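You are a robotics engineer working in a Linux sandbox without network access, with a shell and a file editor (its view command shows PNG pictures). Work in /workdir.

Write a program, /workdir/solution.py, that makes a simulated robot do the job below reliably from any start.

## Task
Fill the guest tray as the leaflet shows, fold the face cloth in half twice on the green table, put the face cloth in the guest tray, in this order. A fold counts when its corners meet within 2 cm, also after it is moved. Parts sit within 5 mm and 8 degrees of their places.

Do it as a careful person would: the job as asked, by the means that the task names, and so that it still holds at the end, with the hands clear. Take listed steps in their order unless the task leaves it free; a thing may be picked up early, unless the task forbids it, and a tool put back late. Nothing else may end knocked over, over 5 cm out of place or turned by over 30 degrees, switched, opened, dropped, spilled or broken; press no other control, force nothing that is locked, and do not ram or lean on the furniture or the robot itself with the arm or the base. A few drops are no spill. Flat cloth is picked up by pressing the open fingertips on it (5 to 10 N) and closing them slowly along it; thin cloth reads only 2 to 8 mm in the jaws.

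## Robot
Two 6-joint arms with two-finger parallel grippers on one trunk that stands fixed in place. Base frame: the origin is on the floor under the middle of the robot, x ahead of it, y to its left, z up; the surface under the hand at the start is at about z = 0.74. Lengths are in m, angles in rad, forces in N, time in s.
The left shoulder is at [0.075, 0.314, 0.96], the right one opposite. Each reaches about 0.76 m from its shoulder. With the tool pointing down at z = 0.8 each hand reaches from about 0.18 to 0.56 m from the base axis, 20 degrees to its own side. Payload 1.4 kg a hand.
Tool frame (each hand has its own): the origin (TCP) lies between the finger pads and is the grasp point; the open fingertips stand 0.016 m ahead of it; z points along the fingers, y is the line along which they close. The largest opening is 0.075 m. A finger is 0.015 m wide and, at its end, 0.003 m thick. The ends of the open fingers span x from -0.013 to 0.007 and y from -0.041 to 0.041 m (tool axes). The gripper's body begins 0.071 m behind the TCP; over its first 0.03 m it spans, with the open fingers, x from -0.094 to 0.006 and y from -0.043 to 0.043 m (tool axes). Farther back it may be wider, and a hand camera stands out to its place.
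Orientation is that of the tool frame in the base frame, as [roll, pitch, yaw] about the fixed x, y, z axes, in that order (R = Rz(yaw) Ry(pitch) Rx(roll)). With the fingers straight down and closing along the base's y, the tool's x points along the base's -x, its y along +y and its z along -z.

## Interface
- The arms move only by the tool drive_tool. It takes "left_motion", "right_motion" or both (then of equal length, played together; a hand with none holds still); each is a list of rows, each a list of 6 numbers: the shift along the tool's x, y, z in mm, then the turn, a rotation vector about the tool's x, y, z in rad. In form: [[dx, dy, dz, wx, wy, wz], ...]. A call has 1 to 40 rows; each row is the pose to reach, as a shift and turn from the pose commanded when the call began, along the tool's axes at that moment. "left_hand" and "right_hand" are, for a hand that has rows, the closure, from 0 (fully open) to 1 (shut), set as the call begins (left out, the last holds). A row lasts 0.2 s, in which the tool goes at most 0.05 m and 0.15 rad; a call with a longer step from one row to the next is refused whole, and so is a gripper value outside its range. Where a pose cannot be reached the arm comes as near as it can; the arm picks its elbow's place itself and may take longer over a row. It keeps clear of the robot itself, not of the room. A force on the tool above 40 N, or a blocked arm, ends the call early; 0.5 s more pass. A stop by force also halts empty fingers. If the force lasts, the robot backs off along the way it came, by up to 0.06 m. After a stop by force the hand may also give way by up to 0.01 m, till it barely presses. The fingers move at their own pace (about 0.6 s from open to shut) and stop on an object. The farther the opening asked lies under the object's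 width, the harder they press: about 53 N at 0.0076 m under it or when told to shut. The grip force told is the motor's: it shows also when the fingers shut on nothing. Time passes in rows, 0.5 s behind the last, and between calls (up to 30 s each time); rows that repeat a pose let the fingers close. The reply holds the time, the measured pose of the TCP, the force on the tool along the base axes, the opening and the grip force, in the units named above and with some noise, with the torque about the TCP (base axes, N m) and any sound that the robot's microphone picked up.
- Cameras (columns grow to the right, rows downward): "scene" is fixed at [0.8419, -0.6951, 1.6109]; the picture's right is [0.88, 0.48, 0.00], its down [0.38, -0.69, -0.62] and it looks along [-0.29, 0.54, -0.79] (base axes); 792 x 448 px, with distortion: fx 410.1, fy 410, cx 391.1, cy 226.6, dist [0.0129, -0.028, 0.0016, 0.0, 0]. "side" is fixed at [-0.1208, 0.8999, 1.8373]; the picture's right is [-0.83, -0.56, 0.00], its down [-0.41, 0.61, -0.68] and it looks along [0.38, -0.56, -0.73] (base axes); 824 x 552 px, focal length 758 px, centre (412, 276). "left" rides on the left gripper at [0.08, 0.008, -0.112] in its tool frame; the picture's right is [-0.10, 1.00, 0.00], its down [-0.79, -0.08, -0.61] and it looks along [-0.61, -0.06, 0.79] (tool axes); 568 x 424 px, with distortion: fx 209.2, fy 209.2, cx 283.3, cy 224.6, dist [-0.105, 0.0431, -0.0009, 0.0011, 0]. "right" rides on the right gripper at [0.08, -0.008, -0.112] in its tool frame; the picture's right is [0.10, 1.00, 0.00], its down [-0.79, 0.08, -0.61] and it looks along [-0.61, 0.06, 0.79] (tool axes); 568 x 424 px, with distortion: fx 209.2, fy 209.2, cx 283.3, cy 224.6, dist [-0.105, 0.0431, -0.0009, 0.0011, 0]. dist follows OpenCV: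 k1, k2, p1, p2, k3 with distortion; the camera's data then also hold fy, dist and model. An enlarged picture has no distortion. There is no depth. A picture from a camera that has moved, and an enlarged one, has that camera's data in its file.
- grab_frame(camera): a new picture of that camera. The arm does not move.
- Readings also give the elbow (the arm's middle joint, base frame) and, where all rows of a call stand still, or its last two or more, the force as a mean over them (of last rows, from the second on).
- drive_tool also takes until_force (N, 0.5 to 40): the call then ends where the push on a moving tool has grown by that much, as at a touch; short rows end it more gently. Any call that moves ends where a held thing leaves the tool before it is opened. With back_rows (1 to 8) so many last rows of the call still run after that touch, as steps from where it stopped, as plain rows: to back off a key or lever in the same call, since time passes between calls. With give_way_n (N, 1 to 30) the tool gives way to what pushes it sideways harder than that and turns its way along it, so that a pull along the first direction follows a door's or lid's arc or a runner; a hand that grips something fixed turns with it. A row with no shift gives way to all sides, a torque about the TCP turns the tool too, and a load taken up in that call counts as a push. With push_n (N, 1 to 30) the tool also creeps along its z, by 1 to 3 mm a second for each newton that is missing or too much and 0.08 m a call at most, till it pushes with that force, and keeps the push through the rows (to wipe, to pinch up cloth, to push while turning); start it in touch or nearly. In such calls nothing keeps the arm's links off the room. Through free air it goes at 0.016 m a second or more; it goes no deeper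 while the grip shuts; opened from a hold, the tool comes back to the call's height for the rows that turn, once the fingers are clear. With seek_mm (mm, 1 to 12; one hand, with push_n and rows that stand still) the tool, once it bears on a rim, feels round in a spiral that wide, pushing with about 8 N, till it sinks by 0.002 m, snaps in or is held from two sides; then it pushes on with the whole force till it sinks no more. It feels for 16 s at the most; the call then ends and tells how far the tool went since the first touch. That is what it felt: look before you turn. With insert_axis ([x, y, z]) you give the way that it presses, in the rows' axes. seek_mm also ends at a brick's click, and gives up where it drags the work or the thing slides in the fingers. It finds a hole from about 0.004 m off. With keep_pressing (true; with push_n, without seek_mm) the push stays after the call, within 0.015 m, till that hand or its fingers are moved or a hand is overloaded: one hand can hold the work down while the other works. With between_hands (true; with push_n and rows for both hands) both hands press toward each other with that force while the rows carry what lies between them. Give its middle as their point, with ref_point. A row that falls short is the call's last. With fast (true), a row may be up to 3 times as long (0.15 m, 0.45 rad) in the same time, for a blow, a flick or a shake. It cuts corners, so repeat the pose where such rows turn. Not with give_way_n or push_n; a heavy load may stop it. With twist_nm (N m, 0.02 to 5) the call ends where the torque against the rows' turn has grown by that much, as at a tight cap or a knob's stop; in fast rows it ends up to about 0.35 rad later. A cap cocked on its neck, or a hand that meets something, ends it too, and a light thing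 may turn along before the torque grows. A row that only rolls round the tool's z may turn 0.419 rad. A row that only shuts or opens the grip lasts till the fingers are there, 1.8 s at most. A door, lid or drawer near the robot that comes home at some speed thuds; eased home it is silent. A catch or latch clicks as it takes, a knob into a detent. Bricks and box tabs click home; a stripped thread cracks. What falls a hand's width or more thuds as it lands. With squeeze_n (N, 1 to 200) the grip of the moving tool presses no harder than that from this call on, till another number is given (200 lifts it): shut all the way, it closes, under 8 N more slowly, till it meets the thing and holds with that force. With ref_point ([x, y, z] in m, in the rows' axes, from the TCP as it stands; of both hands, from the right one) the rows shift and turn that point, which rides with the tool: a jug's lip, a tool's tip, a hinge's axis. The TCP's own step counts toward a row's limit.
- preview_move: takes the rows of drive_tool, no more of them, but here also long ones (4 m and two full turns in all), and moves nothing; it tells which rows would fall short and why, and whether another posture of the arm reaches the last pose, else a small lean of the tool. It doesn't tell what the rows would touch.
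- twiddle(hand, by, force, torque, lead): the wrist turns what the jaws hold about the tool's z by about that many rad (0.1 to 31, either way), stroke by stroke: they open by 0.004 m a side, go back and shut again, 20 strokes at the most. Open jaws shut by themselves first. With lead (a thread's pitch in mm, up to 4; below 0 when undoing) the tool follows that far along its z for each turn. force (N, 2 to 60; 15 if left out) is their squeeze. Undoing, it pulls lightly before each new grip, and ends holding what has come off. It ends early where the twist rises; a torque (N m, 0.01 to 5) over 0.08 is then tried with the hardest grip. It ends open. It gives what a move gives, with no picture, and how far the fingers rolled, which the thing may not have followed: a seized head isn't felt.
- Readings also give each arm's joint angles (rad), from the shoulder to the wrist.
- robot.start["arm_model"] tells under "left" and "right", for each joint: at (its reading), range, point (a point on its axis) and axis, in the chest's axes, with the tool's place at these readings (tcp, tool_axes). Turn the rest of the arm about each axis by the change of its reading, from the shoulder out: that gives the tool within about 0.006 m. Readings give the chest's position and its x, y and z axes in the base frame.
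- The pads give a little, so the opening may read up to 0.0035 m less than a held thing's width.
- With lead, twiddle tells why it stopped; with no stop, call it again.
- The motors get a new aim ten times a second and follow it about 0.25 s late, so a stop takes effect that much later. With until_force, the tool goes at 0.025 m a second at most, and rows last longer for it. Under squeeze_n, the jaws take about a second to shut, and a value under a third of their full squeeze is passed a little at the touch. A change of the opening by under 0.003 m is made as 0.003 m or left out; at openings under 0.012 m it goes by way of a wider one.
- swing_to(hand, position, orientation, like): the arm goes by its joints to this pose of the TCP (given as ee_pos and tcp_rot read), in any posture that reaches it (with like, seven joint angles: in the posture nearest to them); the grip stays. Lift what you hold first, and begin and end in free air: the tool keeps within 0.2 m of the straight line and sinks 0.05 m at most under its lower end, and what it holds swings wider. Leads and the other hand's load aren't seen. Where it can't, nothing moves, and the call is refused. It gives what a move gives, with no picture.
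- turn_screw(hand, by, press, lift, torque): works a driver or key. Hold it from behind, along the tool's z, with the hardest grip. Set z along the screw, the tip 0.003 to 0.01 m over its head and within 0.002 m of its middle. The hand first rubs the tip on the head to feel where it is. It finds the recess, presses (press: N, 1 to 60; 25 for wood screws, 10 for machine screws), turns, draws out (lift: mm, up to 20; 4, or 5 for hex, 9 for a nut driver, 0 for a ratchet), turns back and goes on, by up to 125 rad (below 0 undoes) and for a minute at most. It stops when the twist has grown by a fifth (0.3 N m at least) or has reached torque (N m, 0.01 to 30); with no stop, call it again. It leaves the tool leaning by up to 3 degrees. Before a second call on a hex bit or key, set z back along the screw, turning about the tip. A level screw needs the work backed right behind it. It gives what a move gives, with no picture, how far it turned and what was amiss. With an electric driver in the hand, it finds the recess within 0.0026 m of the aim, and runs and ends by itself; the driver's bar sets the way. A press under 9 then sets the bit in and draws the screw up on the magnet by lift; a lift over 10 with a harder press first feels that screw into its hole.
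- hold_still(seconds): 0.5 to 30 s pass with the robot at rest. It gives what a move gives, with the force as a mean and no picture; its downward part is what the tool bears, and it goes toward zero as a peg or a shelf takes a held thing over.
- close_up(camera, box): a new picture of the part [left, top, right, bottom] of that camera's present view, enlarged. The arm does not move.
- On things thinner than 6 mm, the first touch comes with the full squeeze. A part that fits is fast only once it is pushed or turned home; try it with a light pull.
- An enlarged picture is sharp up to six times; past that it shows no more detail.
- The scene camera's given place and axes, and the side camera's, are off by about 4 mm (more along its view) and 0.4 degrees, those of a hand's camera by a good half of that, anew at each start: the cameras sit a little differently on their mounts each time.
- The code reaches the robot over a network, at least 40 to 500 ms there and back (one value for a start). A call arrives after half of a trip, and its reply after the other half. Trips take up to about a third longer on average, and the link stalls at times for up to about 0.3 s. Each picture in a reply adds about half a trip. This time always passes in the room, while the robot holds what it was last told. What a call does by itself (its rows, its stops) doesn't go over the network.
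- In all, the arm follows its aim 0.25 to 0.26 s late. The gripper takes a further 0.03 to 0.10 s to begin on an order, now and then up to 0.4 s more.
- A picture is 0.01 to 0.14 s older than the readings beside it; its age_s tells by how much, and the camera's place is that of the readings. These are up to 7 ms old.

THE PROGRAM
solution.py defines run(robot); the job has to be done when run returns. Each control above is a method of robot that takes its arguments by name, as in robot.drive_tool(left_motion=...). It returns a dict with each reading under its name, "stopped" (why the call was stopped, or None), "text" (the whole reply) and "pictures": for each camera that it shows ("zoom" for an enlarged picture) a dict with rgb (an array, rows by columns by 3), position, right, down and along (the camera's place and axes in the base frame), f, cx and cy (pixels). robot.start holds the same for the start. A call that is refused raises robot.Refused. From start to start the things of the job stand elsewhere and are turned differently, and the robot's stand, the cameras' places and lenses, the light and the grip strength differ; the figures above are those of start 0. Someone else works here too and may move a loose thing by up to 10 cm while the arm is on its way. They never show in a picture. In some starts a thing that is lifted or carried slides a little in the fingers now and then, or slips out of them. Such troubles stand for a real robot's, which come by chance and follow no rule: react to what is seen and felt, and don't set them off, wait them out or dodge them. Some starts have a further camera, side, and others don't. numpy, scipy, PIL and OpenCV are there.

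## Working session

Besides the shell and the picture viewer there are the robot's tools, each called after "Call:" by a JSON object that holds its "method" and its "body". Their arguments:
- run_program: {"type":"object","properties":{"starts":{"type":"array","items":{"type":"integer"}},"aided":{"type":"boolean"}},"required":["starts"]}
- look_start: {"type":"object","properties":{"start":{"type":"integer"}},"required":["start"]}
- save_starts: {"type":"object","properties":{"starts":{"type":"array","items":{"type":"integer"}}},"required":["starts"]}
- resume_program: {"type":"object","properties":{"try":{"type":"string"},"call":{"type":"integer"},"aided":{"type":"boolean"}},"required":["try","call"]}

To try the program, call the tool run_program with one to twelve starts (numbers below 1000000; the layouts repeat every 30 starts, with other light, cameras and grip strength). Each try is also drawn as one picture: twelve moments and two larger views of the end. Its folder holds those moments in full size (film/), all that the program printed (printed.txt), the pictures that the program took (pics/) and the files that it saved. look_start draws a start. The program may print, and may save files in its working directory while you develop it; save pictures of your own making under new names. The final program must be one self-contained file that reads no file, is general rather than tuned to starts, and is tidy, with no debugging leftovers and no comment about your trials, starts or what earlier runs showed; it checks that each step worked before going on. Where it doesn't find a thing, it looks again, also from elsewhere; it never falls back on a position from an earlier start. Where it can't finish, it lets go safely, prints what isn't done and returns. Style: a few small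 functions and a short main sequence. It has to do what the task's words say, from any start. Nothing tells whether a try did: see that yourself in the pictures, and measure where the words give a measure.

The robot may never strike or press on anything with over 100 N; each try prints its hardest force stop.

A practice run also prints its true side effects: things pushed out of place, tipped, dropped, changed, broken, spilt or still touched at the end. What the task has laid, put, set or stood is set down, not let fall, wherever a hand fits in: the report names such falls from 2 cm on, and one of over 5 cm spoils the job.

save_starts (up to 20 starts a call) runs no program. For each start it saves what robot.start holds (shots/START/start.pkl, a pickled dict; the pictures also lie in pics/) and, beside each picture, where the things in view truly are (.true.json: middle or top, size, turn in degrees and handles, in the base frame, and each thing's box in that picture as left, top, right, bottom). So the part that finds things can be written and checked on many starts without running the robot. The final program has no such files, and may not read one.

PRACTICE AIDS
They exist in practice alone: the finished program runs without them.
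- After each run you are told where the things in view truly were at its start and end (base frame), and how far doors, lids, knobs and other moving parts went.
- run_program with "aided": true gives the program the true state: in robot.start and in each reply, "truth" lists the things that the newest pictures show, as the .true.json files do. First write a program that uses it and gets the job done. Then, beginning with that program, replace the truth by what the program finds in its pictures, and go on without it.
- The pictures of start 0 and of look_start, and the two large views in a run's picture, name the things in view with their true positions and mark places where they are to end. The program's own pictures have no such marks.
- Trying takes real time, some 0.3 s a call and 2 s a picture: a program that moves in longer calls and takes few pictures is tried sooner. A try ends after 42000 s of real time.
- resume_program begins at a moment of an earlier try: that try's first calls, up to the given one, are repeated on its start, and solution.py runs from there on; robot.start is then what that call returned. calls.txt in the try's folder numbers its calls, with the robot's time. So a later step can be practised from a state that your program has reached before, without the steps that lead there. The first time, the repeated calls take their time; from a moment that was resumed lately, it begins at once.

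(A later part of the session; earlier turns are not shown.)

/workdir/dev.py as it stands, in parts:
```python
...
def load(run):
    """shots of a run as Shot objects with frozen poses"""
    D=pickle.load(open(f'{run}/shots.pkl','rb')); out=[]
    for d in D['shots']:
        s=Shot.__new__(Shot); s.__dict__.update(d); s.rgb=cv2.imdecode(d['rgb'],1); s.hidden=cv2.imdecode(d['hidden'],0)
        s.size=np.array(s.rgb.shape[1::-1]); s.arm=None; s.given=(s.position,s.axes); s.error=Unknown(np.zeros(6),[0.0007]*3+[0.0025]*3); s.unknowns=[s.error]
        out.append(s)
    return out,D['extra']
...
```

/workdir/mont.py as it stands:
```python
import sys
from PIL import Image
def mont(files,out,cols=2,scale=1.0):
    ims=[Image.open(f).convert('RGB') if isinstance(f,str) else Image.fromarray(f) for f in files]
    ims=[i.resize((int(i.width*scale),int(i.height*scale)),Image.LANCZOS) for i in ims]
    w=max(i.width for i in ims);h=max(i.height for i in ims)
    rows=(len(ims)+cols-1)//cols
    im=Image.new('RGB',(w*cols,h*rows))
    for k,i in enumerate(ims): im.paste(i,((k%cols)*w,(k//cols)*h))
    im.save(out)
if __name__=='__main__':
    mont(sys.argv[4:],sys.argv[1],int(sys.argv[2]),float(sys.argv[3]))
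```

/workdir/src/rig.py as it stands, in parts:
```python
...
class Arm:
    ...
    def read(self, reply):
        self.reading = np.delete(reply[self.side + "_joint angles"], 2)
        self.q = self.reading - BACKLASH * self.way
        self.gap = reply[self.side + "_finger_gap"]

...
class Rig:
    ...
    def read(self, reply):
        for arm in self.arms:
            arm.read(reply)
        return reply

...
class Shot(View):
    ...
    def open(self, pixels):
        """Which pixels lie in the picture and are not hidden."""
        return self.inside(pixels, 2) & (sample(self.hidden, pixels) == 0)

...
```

```bash
cd /workdir && cat src/kin.py src/cam.py src/rig.py
```

```text
import cv2
import numpy as np
from scipy import ndimage, optimize
from scipy.spatial.transform import Rotation, Slerp

# ---------------------------------------------------------------- kinematics

TABLE_Z = 0.74
SIDES = {"left": 1, "right": -1}
BASE_X, BASE_Y, SHOULDER_Z, SHOULDER_OUT = 0.06, 0.3, 0.96, 0.02
UPPER_ARM, FOREARM, FOREARM_BEND, WRIST = 0.264, np.hypot(0.245, 0.06), np.arctan2(0.06, 0.245), 0.074
WRIST_TO_TCP = np.array([0.044, 0.0, 0.1663])
TOOL_AT_REST = np.array([[0.0, 0, 1], [0, 1, 0], [-1, 0, 0]])
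UP = np.array([0.0, 0.0, 1.0])


def turn(axis, angle):
    """Rotation matrix about the x (0), y (1) or z (2) axis."""
    i, j = (axis + 1) % 3, (axis + 2) % 3
    m = np.eye(3)
    m[i, i] = m[j, j] = np.cos(angle)
    m[j, i] = np.sin(angle)
    m[i, j] = -m[j, i]
    return m


def unit(v):
    v = np.asarray(v, float)
    return v / np.maximum(np.linalg.norm(v, axis=-1, keepdims=True), 1e-12)


def wrap(angle):
    return (angle + np.pi) % (2 * np.pi) - np.pi


def hand_axes(heading, lean=0.0, roll=0.0):
    """Tool axes: fingers down, leant towards the heading, then rolled about themselves."""
    return turn(2, heading) @ turn(1, np.pi - lean) @ turn(2, -roll)


def forward(side, q):
    """TCP position and tool axes for six joint angles."""
    s = SIDES[side]
    a1, a2, a3 = q[1], q[1] + q[2] - FOREARM_BEND, q[1] + q[2] + q[3]
    out = SHOULDER_OUT + UPPER_ARM * np.sin(a1) + FOREARM * np.sin(a2) + WRIST * np.sin(a3)
    high = SHOULDER_Z + UPPER_ARM * np.cos(a1) + FOREARM * np.cos(a2) + WRIST * np.cos(a3)
    swivel = turn(2, -s * q[0])
    axes = swivel @ turn(1, a3 - np.pi / 2) @ turn(2, s * (q[4] - np.pi / 2)) @ turn(0, -s * q[5]) @ TOOL_AT_REST
    return np.array([BASE_X, s * BASE_Y, high]) + out * swivel[:, 0] + axes @ WRIST_TO_TCP, axes


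def inverse(side, position, axes):
    """Six joint angles for a TCP pose, or None beyond the arm's length."""
    s = SIDES[side]
    w = position - axes @ WRIST_TO_TCP - [BASE_X, s * BASE_Y, SHOULDER_Z]
    swivel = np.arctan2(w[1], w[0])
    m = turn(2, -swivel) @ axes @ TOOL_AT_REST.T
    a3 = np.arctan2(-m[2, 0], m[0, 0]) + np.pi / 2
    out, high = np.hypot(w[0], w[1]) - SHOULDER_OUT - WRIST * np.sin(a3), w[2] - WRIST * np.cos(a3)
    cos_bend = (out ** 2 + high ** 2 - UPPER_ARM ** 2 - FOREARM ** 2) / (2 * UPPER_ARM * FOREARM)
    if abs(cos_bend) > 1:
        return None
    bend = np.arccos(cos_bend)
    a1 = np.arctan2(out, high) - np.arctan2(FOREARM * np.sin(bend), UPPER_ARM + FOREARM * np.cos(bend))
    return np.array([-s * swivel, a1, bend + FOREARM_BEND, wrap(a3 - a1 - bend - FOREARM_BEND),
                     np.pi / 2 + s * np.arcsin(np.clip(m[1, 0], -1, 1)), -s * np.arctan2(-m[1, 2], m[1, 1])])


def jacobian(side, q):
    """Shift and turn of the TCP, in base axes, per radian of each joint."""
    p, axes = forward(side, q)
    columns = []
    for step in np.eye(6) * 1e-5:
        p2, axes2 = forward(side, q + step)
        d = axes2 @ axes.T
        columns.append(np.r_[p2 - p, d[2, 1], d[0, 2], d[1, 0]] / 1e-5)
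    return np.array(columns).T


# ------------------------------------------------------------------ pictures

class View:
    """One picture with its camera's pose (axes: right, down, along as columns)."""

    def __init__(self, picture):
        self.rgb = picture["rgb"]
        self.size = np.array(self.rgb.shape[1::-1])
        self.position = np.array(picture["position"], float)
        self.axes = Rotation.from_matrix(np.array([picture[k] for k in ("right", "down", "along")]).T).as_matrix()
        self.focal = np.array([picture["f"], picture.get("fy", picture["f"])])
        self.centre = np.array([picture["cx"], picture["cy"]]) - 0.5
        self.dist = np.array(picture.get("dist", np.zeros(5)), float)

    def project(self, points, pose=None):
        """Pixels of points; those behind or far beside the camera land far outside the picture."""
        position, axes = pose or (self.position, self.axes)
        c = (np.asarray(points, float) - position) @ axes
        depth = np.maximum(c[..., 2], 1e-4)
        x, y = c[..., 0] / depth, c[..., 1] / depth
        k1, k2, p1, p2, k3 = self.dist
        r2 = np.minimum(x * x + y * y, 4.0)
        gain = 1 + r2 * (k1 + r2 * (k2 + r2 * k3))
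        xc, yc = np.clip(x, -2, 2), np.clip(y, -2, 2)
        return np.stack([x * gain + 2 * p1 * xc * yc + p2 * (r2 + 2 * xc * xc),
                         y * gain + 2 * p2 * xc * yc + p1 * (r2 + 2 * yc * yc)], -1) * self.focal + self.centre

    def rays(self, pixels):
        flat = ((np.asarray(pixels, float) - self.centre) / self.focal).reshape(-1, 1, 2)
        flat = cv2.undistortPointsIter(flat, np.eye(3), self.dist, None, None, (cv2.TERM_CRITERIA_COUNT, 30, 0))
        return unit(np.c_[flat[:, 0], np.ones(len(flat))] @ self.axes.T).reshape(*np.shape(pixels)[:-1], 3)

    def on_level(self, pixels, z):
        """Where the rays of the pixels meet the level z."""
        rays = self.rays(pixels)
        return self.position + rays * ((z - self.position[2]) / np.minimum(rays[..., 2:], -1e-3))

    def inside(self, pixels, margin=0):
        return np.all((pixels >= margin) & (pixels <= self.size - 1 - margin), -1)

    def scale(self, points):
        """Pixels per metre at the points."""
        return self.focal[0] / np.maximum((points - self.position) @ self.axes[:, 2], 0.01)


def sample(image, pixels):
    """Bilinear values of an image at pixels of any shape."""
    flat = np.clip(pixels.reshape(-1, 2), -1e4, 1e4).astype(np.float32)
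    grid = np.resize(flat, (-(-max(len(flat), 1) // 512), 512, 2))
    values = cv2.remap(image, grid, None, cv2.INTER_LINEAR, borderMode=cv2.BORDER_REPLICATE)
    return values.reshape(-1, *image.shape[2:])[:len(flat)].reshape(*pixels.shape[:-1], *image.shape[2:])


# ----------------------------------------------------------------- the robot

OPENING = 0.075
TIP = 0.016
BACKLASH = np.array([2.5, 0.5, 0.3, 0.5, 2.0, 1.2]) / 1000


class Trouble(Exception):
    """A step did not work."""


class Unknown:
    """Numbers that are fitted to pictures, with a Gaussian prior."""

    def __init__(self, value, spread):
        self.value = np.array(value, float)
        self.prior = self.value.copy()
        self.spread = np.broadcast_to(spread, self.value.shape)


def spin(vector):
    return cv2.Rodrigues(np.array(vector, float))[0]


def ring(radius, count=48):
    angles = np.arange(count) * 2 * np.pi / count
    return radius * np.c_[np.cos(angles), np.sin(angles)]


def block(low, high, step=0.015):
    """Points that fill a box."""
    spans = [np.linspace(a, b, int(np.ceil(abs(b - a) / step)) + 1) for a, b in zip(low, high)]
    return np.stack(np.meshgrid(*spans, indexing="ij"), -1).reshape(-1, len(spans))


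def rod(a, b, radius):
    """Points on a cylinder from a to b."""
    across = np.linalg.svd(np.subtract(b, a)[None])[2][1:]
    return (np.linspace(a, b, 5)[:, None] + ring(radius, 8) @ across).reshape(-1, 3)


def plate(*sections):
    """Points on a finger from its sections (z, least x, inner y, outer y)."""
    cuts = np.concatenate([np.linspace(a, b, 4) for a, b in zip(sections, sections[1:])])
    return np.concatenate([block((x, inner, z), (0.006, outer, z)) for z, x, inner, outer in cuts])


FINGER = [plate((TIP, -0.005, 0, 0.003), (-0.012, -0.031, 0.001, 0.007)),
          plate((-0.012, -0.031, 0.001, 0.007), (-0.037, -0.054, 0.002, 0.016)),
          plate((-0.037, -0.054, 0.002, 0.016), (-0.053, -0.096, 0.004, 0.022), (-0.085, -0.096, 0.005, 0.029))]
HAND = [block((-0.096, -0.046, -0.102), (0.006, 0.046, -0.066), 0.025),
        rod((-0.044, 0, -0.1), (-0.044, 0, -0.17), 0.032),
        block((-0.02, -0.014, -0.13), (0.08, 0.014, -0.118), 0.03),
        block((-0.012, -0.018, -0.012), (0.012, 0.018, 0.012)) @ turn(1, 0.66) + [0.0875, 0, -0.123]]


def hand_solids(position, axes, gap):
    """The fingers, the gripper's body and, last, its camera, as convex clouds of points."""
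    fingers = [(piece + [0, gap / 2, 0]) * [1, s, 1] for piece in FINGER for s in (1, -1)]
    return [points @ axes.T + position for points in fingers + HAND]


class Arm:
    """An arm's readings, its command, and the calibration that gives its true pose."""

    def __init__(self, side, start):
        self.side = side
        self.base = np.array([BASE_X, SIDES[side] * BASE_Y, SHOULDER_Z])
        self.limits = np.delete(start["arm_model"][side]["range"], 2, 0) + [0.03, -0.03]
        self.limits[2, 0] = FOREARM_BEND + 0.12
        self.offsets = Unknown([0, 0.012, 0, 0, 0, 0], [0.015, 0.015, 0.015, 0.07, 0.03, 0.05])
        self.stand = Unknown([0, 0, 0, 0, -0.015], [0.015, 0.005, 0.005, 0.01, 0.01])
        self.mount = Unknown(np.zeros(6), [0.003] * 3 + [0.004] * 3)
        self.way, self.trim = np.ones(6), np.zeros(6)
        self.read(start)
        self.goal, self.sent = self.q.copy(), None

    def read(self, reply):
        self.reading = np.delete(reply[self.side + "_joint angles"], 2)
        self.q = self.reading - BACKLASH * self.way
        self.gap = reply[self.side + "_finger_gap"]

    def bend(self, q):
        """How far the joints truly are from their readings."""
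        pitch = q[1] + q[2] + q[3]
        return self.offsets.value + [0, 0, 0, 0.012 * np.sin(pitch), 0.0075 * (q[4] - np.pi / 2) * np.cos(pitch), 0]

    def pose(self, q=None):
        """True TCP position and tool axes."""
        q = self.q if q is None else q
        position, axes = forward(self.side, q + self.bend(q))
        tilt = spin([*self.stand.value[3:], 0])
        return tilt @ (position - self.base) + self.base + self.stand.value[:3], tilt @ axes

    def aim(self):
        return self.pose(self.goal)

    def solve(self, position, axes, margin=0.0):
        """Joint readings that put the tool truly at the pose, or None."""
        tilt = spin([*self.stand.value[3:], 0])
        q = inverse(self.side, (position - self.base - self.stand.value[:3]) @ tilt + self.base, tilt.T @ axes)
        if q is not None:
            q = q - self.bend(q - self.bend(q))
            if np.all(q > self.limits[:, 0] + margin) and np.all(q < self.limits[:, 1] - margin):
                return q
        return None

    def bearing(self, point):
        return np.arctan2(point[1] - self.base[1], point[0] - self.base[0])

    def distance(self, point):
        return np.hypot(point[1] - self.base[1], point[0] - self.base[0])

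    def solids(self, q=None, gap=None):
        """The links and the hand as convex clouds of points."""
        q = self.q if q is None else q
        out = turn(2, -SIDES[self.side] * q[0])[:, 0]
        pitches = np.cumsum(q[1:4]) - [0, FOREARM_BEND, 0]
        links = np.outer(np.sin(pitches), out) + np.outer(np.cos(pitches), UP)
        shoulder = self.base + SHOULDER_OUT * out
        elbow, wrist, knuckle = shoulder + np.cumsum(links * [[UPPER_ARM], [FOREARM], [WRIST]], 0)
        over, ahead = (np.sin(a) * UP - np.cos(a) * out for a in pitches[1:])
        return [rod(shoulder - 0.05 * links[0], elbow + 0.05 * links[0], 0.05),
                rod(elbow + 0.03 * over - 0.04 * links[1], wrist + 0.035 * links[1], 0.055),
                rod(knuckle - 0.04 * ahead, knuckle + 0.1 * ahead, 0.043),
                *hand_solids(*self.pose(q), self.gap if gap is None else gap)]

    def lead(self):
        """What the command must be ahead of the goal for the joints to overcome their friction."""
        reach = self.distance(forward(self.side, self.goal)[0])
        up = np.array([5.5, 7 + 32 * reach, 15, 14.5, 13.5, 13]) / 1000
        down = np.array([5.5, max(75 * reach - 4.5, 12), 21, 15.5, 14, 13]) / 1000
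        return np.where(self.way > 0, up, -down) + self.way * BACKLASH + self.trim

    def command(self, goal):
        """Take the next goal; the joint command that brings the arm there."""
        step = goal - self.goal
        back = step * self.way < -0.0005
        self.way[back] *= -1
        self.trim[back] = 0
        self.goal = goal.copy()
        return goal + self.lead()

    def correct(self, tolerance):
        """Trim the command of the joints that rest off their goal."""
        miss = self.goal - self.q
        short, past = miss * self.way > tolerance, miss * self.way < -1.5 * tolerance
        self.trim[short] += np.clip(miss[short], -0.015, 0.015)
        self.way[past] *= -1
        self.trim[past] = -0.004 * self.way[past]
        return np.any(short | past)


class Rig:
    """Moves the arms along joint paths, and takes pictures."""

    def __init__(self, robot):
        self.robot = robot
        self.arms = self.left, self.right = [Arm(side, robot.start) for side in SIDES]
        self.scene_error = Unknown(np.zeros(6), [0.004, 0.004, 0.008] + [0.007] * 3)
        self.tints = {}
        self.lenses = {camera: View(robot.start["pictures"][camera]) for camera in ("scene", *SIDES)}
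        for arm in self.arms:
            position, axes = forward(arm.side, np.delete(robot.start["arm_model"][arm.side]["at"], 2))
            lens = self.lenses[arm.side]
            arm.eye = (lens.position - position) @ axes, axes.T @ lens.axes
            self.take_over(arm)

    def read(self, reply):
        for arm in self.arms:
            arm.read(reply)
        return reply

    def take_over(self, arm):
        """Command the pose where the arm is, so that the commanded pose is known."""
        arm.sent = forward(arm.side, arm.reading)
        try:
            self.read(self.robot.swing_to(hand=arm.side, position=arm.sent[0].tolist(),
                                          orientation=Rotation.from_matrix(arm.sent[1]).as_euler("xyz").tolist(),
                                          like=np.insert(arm.reading, 2, 0).tolist()))
        except self.robot.Refused as why:
            log("take_over refused", why)
        arm.goal, arm.trim = arm.q.copy(), np.zeros(6)

    def play(self, paths, gaps=None, squeeze=None):
        """Run equally long joint paths, and set the finger gaps as they begin."""
        poses = {arm: [arm.sent] + [forward(arm.side, arm.command(q)) for q in path] for arm, path in paths.items()}
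        poses = spaced(poses, 0.048, 0.145)
        for first in range(0, len(next(iter(poses.values()))), 40):
            call = {arm.side + "_hand": float(np.clip(1 - gap / OPENING, 0, 1)) for arm, gap in (gaps or {}).items()}
            call.update({"squeeze_n": squeeze} if squeeze else {})
            for arm in paths:
                origin, axes = arm.sent
                batch = poses[arm][first:first + 40]
                call[arm.side + "_motion"] = [
                    np.r_[(p - origin) @ axes * 1000, Rotation.from_matrix(axes.T @ r).as_rotvec()].tolist()
                    for p, r in batch]
                arm.sent = batch[-1]
            reply = self.read(self.robot.drive_tool(**call))
            if reply["stopped"] or "short" in reply["text"]:
                log("STOPPED", reply["stopped"], [t for t in reply["text"].split("\n") if "short" in t])
                for arm in paths:
                    self.take_over(arm)
                raise Trouble("the move was cut short")

    def follow(self, waypoints, speed=0.15, **grip):
        """Move tools in straight lines through equally many true poses."""
        poses = spaced({arm: [arm.aim(), *way] for arm, way in waypoints.items()}, speed / 5, min(speed, 0.11))
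        paths = {arm: [arm.solve(*pose) for pose in way] for arm, way in poses.items()}
        if any(q is None for path in paths.values() for q in path):
            raise Trouble("a pose is out of reach")
        self.play(paths, **grip)

    def swing(self, goals, **grip):
        """Move arms evenly by their joints."""
        count = 1 + int(max(np.abs(q - arm.goal).max() for arm, q in goals.items()) / 0.1)
        self.play({arm: np.linspace(arm.goal, q, count + 1)[1:] for arm, q in goals.items()}, **grip)

    def grip(self, gaps, squeeze=None, rows=3):
        self.play({arm: [arm.goal] * rows for arm in gaps}, gaps, squeeze)

    def rest(self, seconds=0.5):
        self.read(self.robot.hold_still(seconds=seconds))

    def settle(self, *arms, within=0.001, rounds=4):
        """Work off what friction has left between the tools and their goals."""
        for _ in range(rounds):
            off = [arm for arm in arms if np.linalg.norm(arm.pose()[0] - arm.aim()[0]) > within]
            off = [arm for arm in off if arm.correct(within * np.array([1.5, 1.5, 1.8, 2.5, 3.5, 6]))]
            if off:
                self.play({arm: [arm.goal] * 2 for arm in off})

    def look(self, arm=None, around=None):
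        """A picture from a hand's camera or the scene camera, enlarged to show the given points."""
        camera = arm.side if arm else "scene"
        lens = self.lenses[camera]
        box = None
        if around is not None:
            pixels = lens.project(around, eye_pose(arm, arm.q) if arm else None)
            middle, half = (pixels.max(0) + pixels.min(0)) / 2, np.ptp(pixels, axis=0) / 2
            half = lens.size * max(*(half / lens.size), 1 / 12)
            if half[0] < 0.45 * lens.size[0]:
                middle = np.clip(middle, half, lens.size - half)
                box = np.r_[middle - half, middle + half].round().astype(int).tolist()
        if box:
            picture = self.robot.close_up(camera=camera, box=box)["pictures"]["zoom"]
        else:
            picture = self.robot.grab_frame(camera=camera)["pictures"][camera]
        return Shot(picture, self, arm)


def spaced(poses, step, angle):
    """Poses after the first, with more in between, so that no tool goes farther than step or turns more than angle."""
    result = {arm: [] for arm in poses}
    for i in range(len(next(iter(poses.values()))) - 1):
        legs = {arm: (way[i + 1][0] - way[i][0], Rotation.from_matrix(way[i + 1][1] @ way[i][1].T).as_rotvec())
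                for arm, way in poses.items()}
        count = 1 + int(max(max(np.linalg.norm(d) / step, np.linalg.norm(w) / angle) for d, w in legs.values()))
        for arm, (d, w) in legs.items():
            position, axes = poses[arm][i]
            result[arm] += [(position + d * t, spin(w * t) @ axes) for t in np.arange(1, count + 1) / count]
    return result


def nudged(position, axes, error):
    return position + axes @ error[:3], axes @ spin(error[3:])


def eye_pose(arm, q):
    position, axes = arm.pose(q)
    return nudged(position + axes @ arm.eye[0], axes @ arm.eye[1], arm.mount.value)


TRUNK = [block((-0.08, -0.42, 0.81), (0.13, 0.42, 0.88), 0.08), rod((0, 0, 0.88), (0, 0, 1.7), 0.04)]


class Shot(View):
    """A picture whose camera pose follows the calibration, with what the robot hides marked."""

    def __init__(self, picture, rig, arm):
        super().__init__(picture)
        self.arm, self.q = arm, arm.q.copy() if arm else None
        self.given = self.position, self.axes
        self.error = Unknown(np.zeros(6), [0.0007] * 3 + [0.0025] * 3) if arm else rig.scene_error
        self.unknowns = [self.error] + ([arm.offsets, arm.stand, arm.mount] if arm else [])
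        self.position, self.axes = self.pose()
        self.smooth = cv2.GaussianBlur(self.rgb.astype(np.float32), (0, 0), 0.8)
        self.hidden = np.zeros(self.rgb.shape[:2], np.uint8)
        for solid in TRUNK + [s for other in rig.arms for s in (other.solids()[3:-2] if other is arm else other.solids())]:
            self.hide(solid)
        self.tint = rig.tints[arm] = table_tint(self, rig.tints.get(arm))
        keep(self)

    def pose(self):
        return nudged(*(eye_pose(self.arm, self.q) if self.arm else self.given), self.error.value)

    def hide(self, solid, margin=0.001):
        solid = solid[(solid - self.position) @ self.axes[:, 2] > 0.02]
        if len(solid) > 2:
            hull = cv2.convexHull(np.clip(self.project(solid), -2e4, 2e4).astype(np.int32))
            cv2.fillConvexPoly(self.hidden, hull, 255)
            cv2.polylines(self.hidden, [hull], True, 255, int(3 + 2 * margin * self.scale(solid).mean()))

    def open(self, pixels):
        """Which pixels lie in the picture and are not hidden."""
        return self.inside(pixels, 2) & (sample(self.hidden, pixels) == 0)

    def colours(self, pixels=None):
        """Colours relative to the table's."""
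        return chroma(self.smooth if pixels is None else sample(self.smooth, pixels)) - self.tint
```

```bash
cd /workdir && cat src/fit.py src/things.py src/survey.py src/devhead.py dev.py exp/e4.py
```

```text
# ------------------------------------------------------- colours and outlines

def chroma(rgb):
    """Log ratios of red and of blue to green, and log brightness."""
    logs = np.log(np.asarray(rgb, np.float32) + 6)
    return np.stack([logs[..., 0] - logs[..., 1], logs[..., 2] - logs[..., 1], logs[..., 1]], -1)


def table_tint(shot, known):
    """The table's colour in a picture: the commonest one ahead of the robot, or the one nearest to the known."""
    pixels = block((0, 0), shot.size - 1, 6)
    ground = shot.on_level(pixels, TABLE_Z)
    ahead = shot.open(pixels) & (np.abs(ground[:, 0] - 0.58) < 0.3) & (np.abs(ground[:, 1]) < 0.45)
    colours = chroma(sample(shot.smooth, pixels[ahead]))
    colours = colours[(colours[:, 2] > 4.0) & (colours[:, 2] < 5.5)]
    if known is None:
        counts, a, b = np.histogram2d(colours[:, 0], colours[:, 1], 80, [[-0.7, 0.2], [-0.8, 0.3]])
        greenness = ramp(-a[:-1, None] - b[None, :-1], 0.1, 0.3)
        i, j = np.unravel_index((ndimage.gaussian_filter(counts, 2) * greenness).argmax(), counts.shape)
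        known = np.array([a[i], b[j], 5.0], np.float32)
    near = colours[(np.abs(colours[:, 0] - known[0]) < 0.05) & (np.abs(colours[:, 1] - known[1]) < 0.1)]
    return np.median(near, 0) if len(near) > 100 else known


def ramp(x, zero, one):
    return np.clip((x - zero) / (one - zero), 0, 1)


def is_table(c):
    return ramp(c[..., 0] + 0.3 * np.maximum(c[..., 1], -0.1), 0.13, 0.07) * ramp(np.abs(c[..., 1]), 0.32, 0.22)


def is_wood(c):
    return ramp(c[..., 0], 0.14, 0.24) * ramp(c[..., 0], 0.75, 0.6) * ramp(c[..., 1], 0.05, -0.05)


def is_cloth(c):
    return ramp(c[..., 0], 0.04, 0.12) * ramp(c[..., 0], 0.7, 0.55) * ramp(c[..., 1], 0.28, 0.4)


def oblong(x, y):
    return np.array([[x, y], [-x, y], [-x, -y], [x, -y]]) / 2


def at_level(xy, z):
    xy = np.asarray(xy, float)[..., :2]
    return np.concatenate([xy, np.broadcast_to(z, xy.shape[:-1])[..., None]], -1)


def along_loop(loop, step):
    """Evenly spaced points on a closed line, and its tangents there."""
    legs = np.roll(loop, -1, 0) - loop
    ends = np.cumsum(np.linalg.norm(legs, axis=1))
    at = np.arange(step / 2, ends[-1], step)
    i = np.searchsorted(ends, at)
    return loop[i] + legs[i] - unit(legs[i]) * (ends[i] - at)[:, None], unit(legs[i])


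def silhouette(corners, eye, step):
    """Points and anticlockwise tangents of a convex body's outline as seen from the eye."""
    sight = unit(unit(corners - eye).mean(0))
    across = np.linalg.svd(sight[None])[2][1]
    flat = (corners - eye) @ np.array([across, np.cross(across, sight), sight]).T
    hull = cv2.convexHull((1000 * flat[:, :2] / np.maximum(flat[:, 2:], 1e-3)).astype(np.float32), returnPoints=False)
    return along_loop(corners[hull[:, 0]], step)


def find_edges(shot, points, tangents, reach, score):
    """Search across an outline for edges whose inner and outer colours score; indices, pixels and normals."""
    pixels = shot.project(points)
    normals = unit(shot.project(points + 1e-4 * tangents) - pixels)[:, ::-1] * [-1, 1]
    gap = 5
    offsets = np.arange(-int(2 * reach) - gap, int(2 * reach) + gap + 1) / 2
    lines = pixels[:, None] + offsets[:, None] * normals[:, None]
    rgb, colours, free = sample(shot.smooth, lines), shot.colours(lines), shot.open(lines)
    slope = np.linalg.norm(rgb[:, gap + 1:1 - gap] - rgb[:, gap - 1:-1 - gap], axis=-1)
    peak = (slope >= ndimage.maximum_filter1d(slope, 3, axis=1)) & free[:, :-2 * gap] & free[:, 2 * gap:]
    peak[:, [0, -1]] = False
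    merit = peak * score(colours[:, :-2 * gap], colours[:, 2 * gap:]) * slope / (slope + 6)
    merit /= 1 + 0.5 * (offsets[gap:-gap] / reach) ** 2
    rows = np.flatnonzero(merit.max(1) > 0.2)
    best = merit.argmax(1)[rows]
    a, b, c = (slope[rows, best + k] for k in (-1, 0, 1))
    shift = offsets[best + gap] + 0.25 * (c - a) / np.maximum(2 * b - a - c, 1e-6)
    return rows, pixels[rows] + shift[:, None] * normals[rows], normals[rows]


class Match:
    """The edges of a body found in a shot; called, it gives how many pixels each is off the model."""

    def __init__(self, shot, body, reach):
        self.shot, self.body, self.unknowns = shot, body, shot.unknowns + [body.place]
        origin, axes = body.pose()
        found, self.expected = [], 0
        for points, tangents, score in body.outlines((shot.position - origin) @ axes):
            world = points @ axes.T + origin
            rows, pixels, normals = find_edges(shot, world, tangents @ axes.T, reach, score)
            found.append((points[rows], pixels, normals))
            self.expected += shot.open(shot.project(world)).sum()
        self.points, self.pixels, self.normals = map(np.concatenate, zip(*found))

    def __call__(self):
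        origin, axes = self.body.pose()
        return np.sum((self.shot.project(self.points @ axes.T + origin, self.shot.pose()) - self.pixels) * self.normals, 1)


def adjust(matches, free, noise):
    """One robust Gauss-Newton step of the free unknowns."""
    firsts = dict(zip(free, np.cumsum([0] + [len(u.value) for u in free])))
    slope = np.concatenate([(u.value - u.prior) / u.spread for u in free])
    curve = np.eye(len(slope))
    for match in matches:
        miss, index, columns = match(), [], []
        for u in filter(firsts.__contains__, match.unknowns):
            for i in range(len(u.value)):
                u.value[i] += 1e-6
                columns.append((match() - miss) * 1e6 * u.spread[i])
                u.value[i] -= 1e-6
                index.append(firsts[u] + i)
        if index:
            weighted = np.array(columns) / (noise ** 2 + miss ** 2) / 3
            curve[np.ix_(index, index)] += weighted @ np.array(columns).T
            slope[index] += weighted @ miss
    step = np.linalg.solve(curve, slope)
    for u in free:
        u.value -= step[firsts[u]:firsts[u] + len(u.value)] * u.spread


def refine(shots, bodies, free, reaches):
    """Fit the free unknowns to the bodies' outlines; gives the share of the visible outline that is found."""
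    for reach in reaches:
        matches = [Match(shot, body, reach) for shot in shots for body in bodies]
        for _ in range(3):
            adjust(matches, list(dict.fromkeys(free)), reach / 6)
        for shot in shots:
            shot.position, shot.axes = shot.pose()
    return sum(np.sum(np.abs(match()) < 1.5) for match in matches) / max(sum(m.expected for m in matches), 12)


# -------------------------------------------------------- table, tray, leaflet

class Slab:
    """Something that stands level, at x, y and a turn."""

    def __init__(self, place):
        self.place = Unknown(place, [0.02, 0.02, 0.1])

    def pose(self):
        return at_level(self.place.value, TABLE_Z), turn(2, self.place.value[2])

    def world(self, points):
        origin, axes = self.pose()
        return np.asarray(points) @ axes.T + origin

    def local(self, points):
        origin, axes = self.pose()
        return (points - origin) @ axes


def box_distance(points, low, high):
    out = np.maximum(np.subtract(low, points), points - high)
    return np.linalg.norm(np.maximum(out, 0), axis=-1) + np.minimum(out.max(-1), 0)


class Table(Slab):
    size = np.array([0.7, 0.9])

    def outlines(self, eye):
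        return [(*along_loop(at_level(oblong(*self.size), -0.001), 0.012),
                 lambda inner, outer: is_table(inner) * ramp(outer[..., 0], 0.15, 0.3))]

    def inset(self, points):
        """How far points lie inside the table's edge."""
        return -box_distance(self.local(at_level(points, TABLE_Z))[..., :2], -self.size / 2, self.size / 2)


class Tray(Slab):
    size, height, deck, floor, bay = np.array([0.216, 0.32]), 0.026, 0.018, 0.006, (0.0, -0.052)
    pockets = {"dish": (-0.06, 0.1, 0.029), "pot": (0.02, 0.124, 0.021),
               "candle": (0.074, 0.082, 0.0185), "balm": (0.008, 0.068, 0.009)}
    corners = np.concatenate([at_level(oblong(*size), 0.0), at_level(oblong(*size), height - 0.0004)])

    def rim(self, name):
        x, y, radius = self.pockets[name]
        return at_level(ring(radius) + [x, y], self.deck)

    def outlines(self, eye):
        def sunk(inner, outer):
            return is_wood(outer) * ramp(outer[..., 2] - inner[..., 2], 0.03, 0.2) * ramp(inner[..., 0], 0.14, 0.24)
        return [(*silhouette(self.corners, eye, 0.006), lambda inner, outer: is_wood(inner) * is_table(outer)),
                *[(*along_loop(self.rim(name), 0.003), sunk) for name in self.pockets]]

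    def clearance(self, points):
        """Distance to the rim and to the deck with the pockets."""
        p = self.local(points)
        x, y = self.size / 2
        mirrored = np.concatenate([np.abs(p[..., :2]), p[..., 2:]], -1)
        return np.minimum.reduce([box_distance(mirrored, (x - 0.008, -y, -1), (x, y, self.height)),
                                  box_distance(mirrored, (-x, y - 0.008, -1), (x, y, self.height)),
                                  box_distance(p, (-x, 0.048, -1), (x, y, self.deck))])


class Leaflet(Slab):
    sheet = np.array([[-0.096, -0.21, 0], [-0.096, 0.21, 0], [0.04, 0.21, 0.265], [0.04, -0.21, 0.265]])

    def corners(self):
        return self.world(np.r_[along_loop(self.sheet, 0.05)[0], self.sheet, [[0.096, -0.21, 0], [0.096, 0.21, 0]]])

    def clearance(self, points):
        x, y, z = np.moveaxis(self.local(points), -1, 0)
        return np.maximum.reduce([np.abs(y) - 0.21, z - 0.265, x - 0.096, 0.457 * z - 0.89 * (x + 0.096)])


def find_oblong(shot, evidence, size, z, turns):
    """The place of an oblong that has the evidence inside it and not around it."""
    step = 0.005
    grid = np.stack(np.meshgrid(np.arange(0, 1.2, step), np.arange(-0.75, 0.75, step), indexing="ij"), -1)
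    pixels = shot.project(at_level(grid, z))
    votes = ((evidence(shot.colours(pixels)) - 0.4) * shot.open(pixels)).astype(np.float32)
    span = np.arange(-int(0.6 * np.hypot(*size) / step), int(0.6 * np.hypot(*size) / step) + 1) * step
    best = []
    for angle in turns:
        local = np.stack(np.meshgrid(span, span, indexing="ij"), -1) @ turn(2, angle)[:2, :2]
        out = box_distance(local, -size / 2, size / 2)
        score = cv2.filter2D(votes, -1, (-np.sign(out) * (np.abs(out + 0.01) < 0.035)).astype(np.float32),
                             borderType=cv2.BORDER_CONSTANT)
        best.append((score.max(), *grid.reshape(-1, 2)[score.argmax()], angle))
    return max(best)[1:]


def find_table(shot):
    table = Table(find_oblong(shot, is_table, Table.size, TABLE_Z, np.radians(np.arange(-20, 21, 4))))
    if refine([shot], [table], [table.place], (12, 6, 3)) < 0.15:
        raise Trouble("the table is not found")
    return table


def find_leaflet(shots, table):
    """The place where the sheet covers the table and has table or floor around it."""
    places = block((-0.05, -0.3, -0.07), (0.3, 0.3, 0.07), 0.01) * [1, 1, 3] + table.place.value
    middle = Leaflet.sheet.mean(0)
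    score = 0
    for shot in shots:
        c = shot.colours()
        ground = np.maximum(is_table(c * [1.3, 1.3, 1]), ramp(c[..., 0], 0.5, 0.7)).astype(np.float32)
        for grow, sign in ((0.94, -1), (1.06, 1)):
            x, y, z = (middle + grow * (along_loop(Leaflet.sheet, 0.03)[0] - middle)).T
            cos, sin = np.cos(places[:, 2:]), np.sin(places[:, 2:])
            pixels = shot.project(np.stack([places[:, :1] + cos * x - sin * y, places[:, 1:2] + sin * x + cos * y,
                                            TABLE_Z + z + 0 * cos], -1))
            score = score + sign * np.sum((sample(ground, pixels) - 0.5) * shot.open(pixels), 1)
    return Leaflet(places[score.argmax()])


def find_tray(rig, shot):
    """The tray's place from a wide shot; an enlarged one tells which end has the pockets."""
    x, y, angle = find_oblong(shot, is_wood, Tray.size, TABLE_Z + 0.015, np.radians(np.arange(0, 180, 3)))
    trays = [Tray((x, y, angle + flip)) for flip in (0, np.pi)]
    close = rig.look(shot.arm, trays[0].world(1.15 * Tray.corners))
    shares = [refine([close], [tray], [tray.place], (20, 10, 5, 3)) for tray in trays]
    log("tray shares", shares)
    if max(shares) < 0.4:
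        raise Trouble("the tray is not found")
    return trays[np.argmax(shares)], close


# ---------------------------------------------------- survey and calibration

# Inward bearing, distance and height of the TCP; inward heading, lean and inward roll of the tool.
LOOKOUTS = [(0.35, 0.24, 1.02, 0, 0.1, 0), (0.1, 0.33, 0.97, 0, 0, 1.2), (0.0, 0.4, 0.92, 0, 0.1, 0.2),
            (0.3, 0.3, 0.92, 1.3, 0.35, -1.0), (0.5, 0.26, 0.9, 0, -0.35, 0), (0.9, 0.36, 0.97, 0, 0.05, -1.3),
            (0.9, 0.47, 0.92, -1.0, 0.35, 0.6), (0.5, 0.42, 1.05, 0, 0.55, 0)]


def lookout(arm, bearing, distance, height, heading, lean, roll):
    inward = -SIDES[arm.side]
    position = at_level(arm.base + distance * turn(2, inward * bearing)[:, 0], height)
    return inverse(arm.side, position, hand_axes(inward * (bearing + heading), lean, inward * roll))


def parking_posture(rig, arm):
    """A folded posture that keeps out of the scene camera's view of the table."""
    lens = rig.lenses["scene"]
    costs = []
    postures = [np.array([swivel, -0.5, 1.9, 1.2, np.pi / 2, 0]) for swivel in (-0.3, -0.7, -1.1, -1.5)]
    for q in postures:
        shadow = lens.on_level(lens.project(np.concatenate(arm.solids(q))), TABLE_Z)
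        costs.append(np.mean(box_distance(shadow[:, :2], (0.17, -0.55), (0.9, 0.55)) < 0) - 0.01 * q[0])
    return postures[np.argmin(costs)]


def calibrate(rig, shots, table, tray, reaches):
    """Fit the arms, the cameras, the table and the tray to all the shots together."""
    free = [table.place, tray.place] + [u for shot in shots for u in shot.unknowns]
    return refine(shots, [table, tray], free, reaches)


def survey(rig):
    """Find the table, the tray and the leaflet, and calibrate the arms on them."""
    for arm in rig.arms:
        arm.parked = parking_posture(rig, arm)
    rig.swing({arm: arm.parked for arm in rig.arms})
    wide = rig.look()
    table = find_table(wide)
    tray, close = find_tray(rig, wide)
    shots = [wide, close]
    for arm in rig.arms:
        for place in LOOKOUTS:
            rig.swing({arm: lookout(arm, *place)})
            rig.rest()
            shots.append(rig.look(arm))
        rig.swing({arm: arm.parked})
    for arm in rig.arms:
        own = [shot for shot in shots if shot.arm is arm]
        log("coarse", refine(own, [table, tray], [arm.offsets, arm.stand], (48, 32, 16)))
    log("calibration", calibrate(rig, shots, table, tray, (12, 6, 3, 3)))
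    leaflet = find_leaflet([shot for shot in shots if shot.arm and shot.position[2] > 1.07], table)
    for shot in shots:
        shot.hide(leaflet.corners(), 0.005)
    log("calibration", calibrate(rig, shots, table, tray, (3,)))
    return table, tray, leaflet, shots
import pickle, time, os, traceback
DEV = dict(shots=[], t0=time.time(), calls=0, t=0, truth=None, file=None)
def fmt(a):
    if isinstance(a, (np.ndarray, np.floating, float)): return str(np.round(np.asarray(a, float), 4).tolist())
    if isinstance(a, (list, tuple)): return '[' + ', '.join(map(fmt, a)) + ']'
    return str(a)
def log(*a):
    s = ' '.join(map(fmt, a))
    if DEV['file']: print(f"[c{DEV['calls']} t{DEV['t']:.0f} p{len(DEV['shots'])-1}]", s, file=DEV['file'], flush=True)
    elif DEV.get('say'): print(s)
def keep(shot):
    if DEV['file']: shot.truth = DEV['truth']; shot.call = DEV['calls']; DEV['shots'].append(shot)
class Spy:
    def __init__(s, robot):
        s.r = robot; s.start = robot.start; s.Refused = robot.Refused; DEV['truth'] = robot.start.get('truth'); DEV['file'] = open('log.txt', 'w')
    def __getattr__(s, name):
        def call(**k):
            DEV['calls'] += 1
            o = getattr(s.r, name)(**k)
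            DEV['t'] = o.get('t', DEV['t']); DEV['truth'] = o.get('truth', DEV['truth']); DEV['last'] = o
            for line in o['text'].split('\n'):
                if not line.startswith(('left', 'right', 'chest', 't:', 'taken')) and 'times' not in line: log('  >>', line)
            return o
        return call
def true_things():
    T = {}
    for t in DEV['truth'] or []:
        n = t['name'].split()[-1]
        if 'centre' in t and 'cheese' not in t['name']: T[{'tube': 'balm'}.get(n, n)] = t
    return T
def dump(extra=None):
    S = [dict(rgb=cv2.imencode('.png', s.rgb)[1], position=s.position, axes=s.axes, focal=s.focal, centre=s.centre, dist=s.dist, tint=s.tint,
              hidden=cv2.imencode('.png', s.hidden)[1], cam=s.arm.side if s.arm else 'scene', q=s.q, truth=s.truth, call=s.call, note=getattr(s, 'note', None),
              hands=getattr(s, 'hands', None)) for s in DEV['shots']]
    pickle.dump(dict(shots=S, extra=extra), open('shots.pkl', 'wb'))
    log('real time', round(time.time() - DEV['t0']), 'cpu', round(time.process_time()))
import pickle,glob,json,sys,time
for f in open('/workdir/src/ORDER').read().split(): exec(compile(open(f'/workdir/src/{f}.py').read(),f'/workdir/src/{f}.py','exec'))
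exec(open('/workdir/src/devhead.py').read())
sys.path.insert(0,'/workdir')
from mont import mont
np.set_printoptions(precision=4,suppress=True,linewidth=200)
def joints(o,side): return np.delete(np.array(o[side+'_joint angles']),2)
def truth(s):
    T={}
    for k in (s%30,s%30+30):
      for f in glob.glob(f'/workdir/shots/{k}/pics/*.true.json'):
        for t in json.load(open(f))['things']:
            n=t['name'].split()[-1]
            if t['name']=='cheese press leaflet': continue
            if n=='tray' and 'top' in t: n='bay'
            T[{'tube':'balm'}.get(n,n)]=dict(t,c=np.array(t.get('centre',t.get('top'))))
    return T
class FakeRobot:
    class Refused(Exception): pass
    def __init__(s,k): s.start=pickle.load(open(f'/workdir/shots/{k}/start.pkl','rb'))
    def swing_to(s,**k): return s.start
    def grab_frame(s,camera): return s.start
    def close_up(s,camera,box): return dict(pictures=dict(zoom=s.start['pictures'][camera]))
def load(run):
    """shots of a run as Shot objects with frozen poses"""
    D=pickle.load(open(f'{run}/shots.pkl','rb')); out=[]
    for d in D['shots']:
        s=Shot.__new__(Shot); s.__dict__.update(d); s.rgb=cv2.imdecode(d['rgb'],1); s.hidden=cv2.imdecode(d['hidden'],0)
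        s.size=np.array(s.rgb.shape[1::-1]); s.arm=None; s.given=(s.position,s.axes); s.error=Unknown(np.zeros(6),[0.0007]*3+[0.0025]*3); s.unknowns=[s.error]
        out.append(s)
    return out,D['extra']
def ready(s):
    s.smooth=cv2.GaussianBlur(s.rgb.astype(np.float32),(0,0),0.8); return s
def dots(im,shot,P,col,r=0):
    for u in shot.project(P).reshape(-1,2):
        if shot.inside(u): cv2.circle(im,(int(round(u[0])),int(round(u[1]))),r,col,-1)
def overlay(shot,bodies,hid=True):
    im=shot.rgb.copy()
    if hid: im[cv2.morphologyEx(shot.hidden,cv2.MORPH_GRADIENT,np.ones((2,2)))>0]=(255,0,255)
    for b in bodies:
        o,R=b.pose()
        if hasattr(b,'outlines'):
            for P,_,_ in b.outlines((shot.position-o)@R): dots(im,shot,P@R.T+o,(0,255,255))
        else: dots(im,shot,b.corners(),(0,0,255),2)
    return im
def run(robot):
    rig=Rig(Spy(robot))
    try:
        T=true_things()
        table,tray,leaflet,shots=survey(rig)
        log(table.place.value,tray.place.value,leaflet.place.value,T['tray']['centre'],np.radians(T['tray']['yaw']))
        log(rig.scene_error.value)
        for arm in rig.arms: log(arm.offsets.value,arm.stand.value,arm.mount.value)
        rig.look(None,table.world(block((-.35,-.1,0),(.25,.45,.07),1))).note='half'
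        T.update(true_things())
        arm=rig.left
        for n in ('dish','soap','pot','candle','balm'):
            if n in T: rig.look(None,T[n]['centre']+block([-.04]*3,[.04]*3,1)).note=n
        for n in ('dish','soap','pot','candle','balm'):
            if n not in T: continue
            c=np.array(T[n]['centre']); out=turn(2,arm.bearing(c))[:,0]
            for lean in np.arange(0,1.2,.1):
                R=hand_axes(arm.bearing(c),lean); q=arm.solve(c+[0,0,.1]-out*.06*np.sin(lean),R)
                if q is not None: break
            rig.swing({arm:q}); rig.rest(); e0=arm.pose()[0]-arm.aim()[0]; k=DEV['calls']; rig.settle(arm); log('miss',e0*1000,(arm.pose()[0]-arm.aim()[0])*1000,DEV['calls']-k)
            rig.look(arm,c+block([-.04]*3,[.04]*3,1)).note=n
    finally:
        dump(dict(table=table.place.value,tray=tray.place.value,leaflet=leaflet.place.value))
```

```bash
cd /workdir && cat runs/009_start11/log.txt | cut -c1-400; echo; cat runs/009_start0/log.txt | cut -c1-300; ls runs/009_start0 runs/009_start0/pics | head -60
```

```text
[c5 t5 p1] tray shares [0.3771, 0.8429]
[c55 t70 p17] coarse 0.6938
[c55 t70 p17] coarse 0.6737
[c55 t70 p17] calibration 0.7973
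[c55 t70 p17] calibration 0.838
[c55 t70 p17] [0.5156, 0.0997, -0.0027] [0.3839, -0.1235, 5.1068] [0.7155, 0.1496, 0.0392] [0.379, -0.123, 0.753] -1.1694
[c55 t70 p17] [-0.001, 0.002, -0.0032, 0.0055, -0.0098, -0.0017]
[c55 t70 p17] [0.0091, 0.0193, 0.0022, -0.0322, 0.0235, 0.0658] [-0.0019, 0.0021, 0.0017, -0.0002, -0.0197] [-0.0009, 0.0019, 0.0003, -0.0014, -0.0016, -0.0015]
[c55 t70 p17] [0.0024, 0.0194, -0.0029, -0.0242, 0.024, -0.0354] [-0.003, 0.0016, 0.0025, -0.0013, -0.0161] [0.001, -0.0006, -0.0024, -0.0014, 0.0022, 0.0011]
[c67 t86 p23] miss [-0.2789, -3.1991, -2.5571] [1.0013, 1.3655, 0.4406] 4
[c72 t93 p24] miss [-0.7055, 2.5498, 0.8917] [0.6731, -0.5994, -0.2853] 2
[c79 t103 p25] miss [0.7867, 2.0377, 0.3761] [-1.1223, -0.1, -2.2417] 4
[c83 t110 p26] STOPPED None [left hand out of reach, approached as far as the arm can: row 1 (row 1: the arm would meet the robot's body; short by 0.006 m and 0.017 rad)]
[c84 t110 p26] real time 111 cpu 9

[c5 t4 p1] tray shares [0.9886, 0.5314]
[c55 t68 p17] coarse 0.7302
[c55 t68 p17] coarse 0.654
[c55 t68 p17] calibration 0.7927
[c55 t68 p17] calibration 0.8193
[c55 t68 p17] [0.6083, 0.0485, 0.0002] [0.4919, -0.1831, 1.8105] [0.8382, 0.0786, 0.0142] [0.494, -0.181, 0.753] 1.8151
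[c55 t68 p17] [-0.0016, 0.001, -0.0048, -0.0045, -0.0027, -0.0026]
[c55 t68 p17] [-0.009, 0.0159, -0.0002, 0.0437, -0.0257, -0.0165] [0.0068, 0.0014, -0.0026, -0.0036, -0.0182] [0.0005, -0.0003, -0.003, -0.0028, 0.0001, 0.0001]
[c55 t68 p17] [0.0095, 0.0136, -0.0062, 0.0305, 0.0332, -0.0751] [0.0028, 0.0028, 0.0009, -0.0013, -0.0125] [-0.0009, -0.0021, -0.0047, -0.0025, -0.0002, -0.0004]
[c67 t84 p23] miss [-1.1185, -0.2469, -1.416] [-0.5499, -1.4816, -0.7311] 4
[c74 t92 p24] miss [1.2689, -3.5489, 3.248] [4.3465, 0.8394, 9.7147] 4
[c81 t99 p25] miss [0.8014, -3.0856, 3.3486] [-0.9712, -0.7048, -2.8928] 4
[c88 t108 p26] miss [1.8075, 0.7099, -1.7632] [1.1591, -0.153, -0.1335] 4
[c94 t113 p27] miss [0.2315, -4.9503, -0.2397] [0.6837, 0.1559, 0.5131] 3
[c95 t113 p28] real time 106 cpu 9
runs/009_start0:
calls.txt
film
film.png
log.txt
pics
printed.txt
shots.pkl
solution.py

runs/009_start0/pics:
000_left.json
000_left.png
000_right.json
000_right.png
000_scene.json
000_scene.png
000_side.json
000_side.png
004_scene.json
004_scene.png
005_zoom.json
005_zoom.png
008_left.json
008_left.png
012_left.json
012_left.png
016_left.json
016_left.png
019_left.json
019_left.png
023_left.json
023_left.png
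027_left.json
027_left.png
030_left.json
030_left.png
034_left.json
034_left.png
039_right.json
039_right.png
043_right.json
043_right.png
046_right.json
046_right.png
050_right.json
050_right.png
053_right.json
053_right.png
057_right.json
057_right.png
060_right.json
060_right.png
064_right.json
064_right.png
066_zoom.json
066_zoom.png
068_zoom.json
068_zoom.png
069_zoom.json
```

View /workdir/start0/pics/000_scene.png

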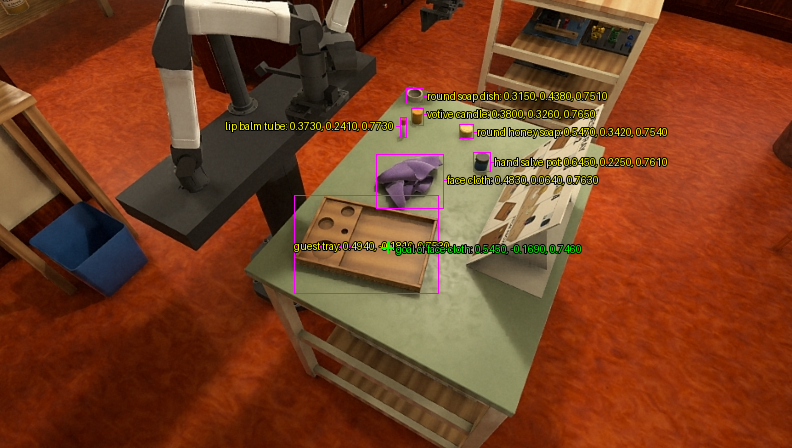

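```bash
cd /workdir && cat > /tmp/a.py <<'E'
exec(open('dev.py').read())
rows=[]
for s in (0,3,9,14,20):
    shots,ex=load(f'runs/009_start{s}')
    row=[]
    for cam in ('scene','left'):
      for n in ('dish','soap','pot','candle','balm'):
        k=[x for x in shots if x.note==n and x.cam==cam]
        if k:
            im=k[0].rgb; h,w=im.shape[:2]; im=im[:,(w-h)//2:(w+h)//2]; im=cv2.resize(im,(190,190),interpolation=cv2.INTER_AREA)
        else: im=np.zeros((190,190,3),np.uint8)
        row.append(im)
    rows.append(np.hstack(row))
cv2.imwrite('v/parts.png',np.vstack(rows)[:,:,::-1])
E
python3 /tmp/a.py
```

```text
(no output)
```

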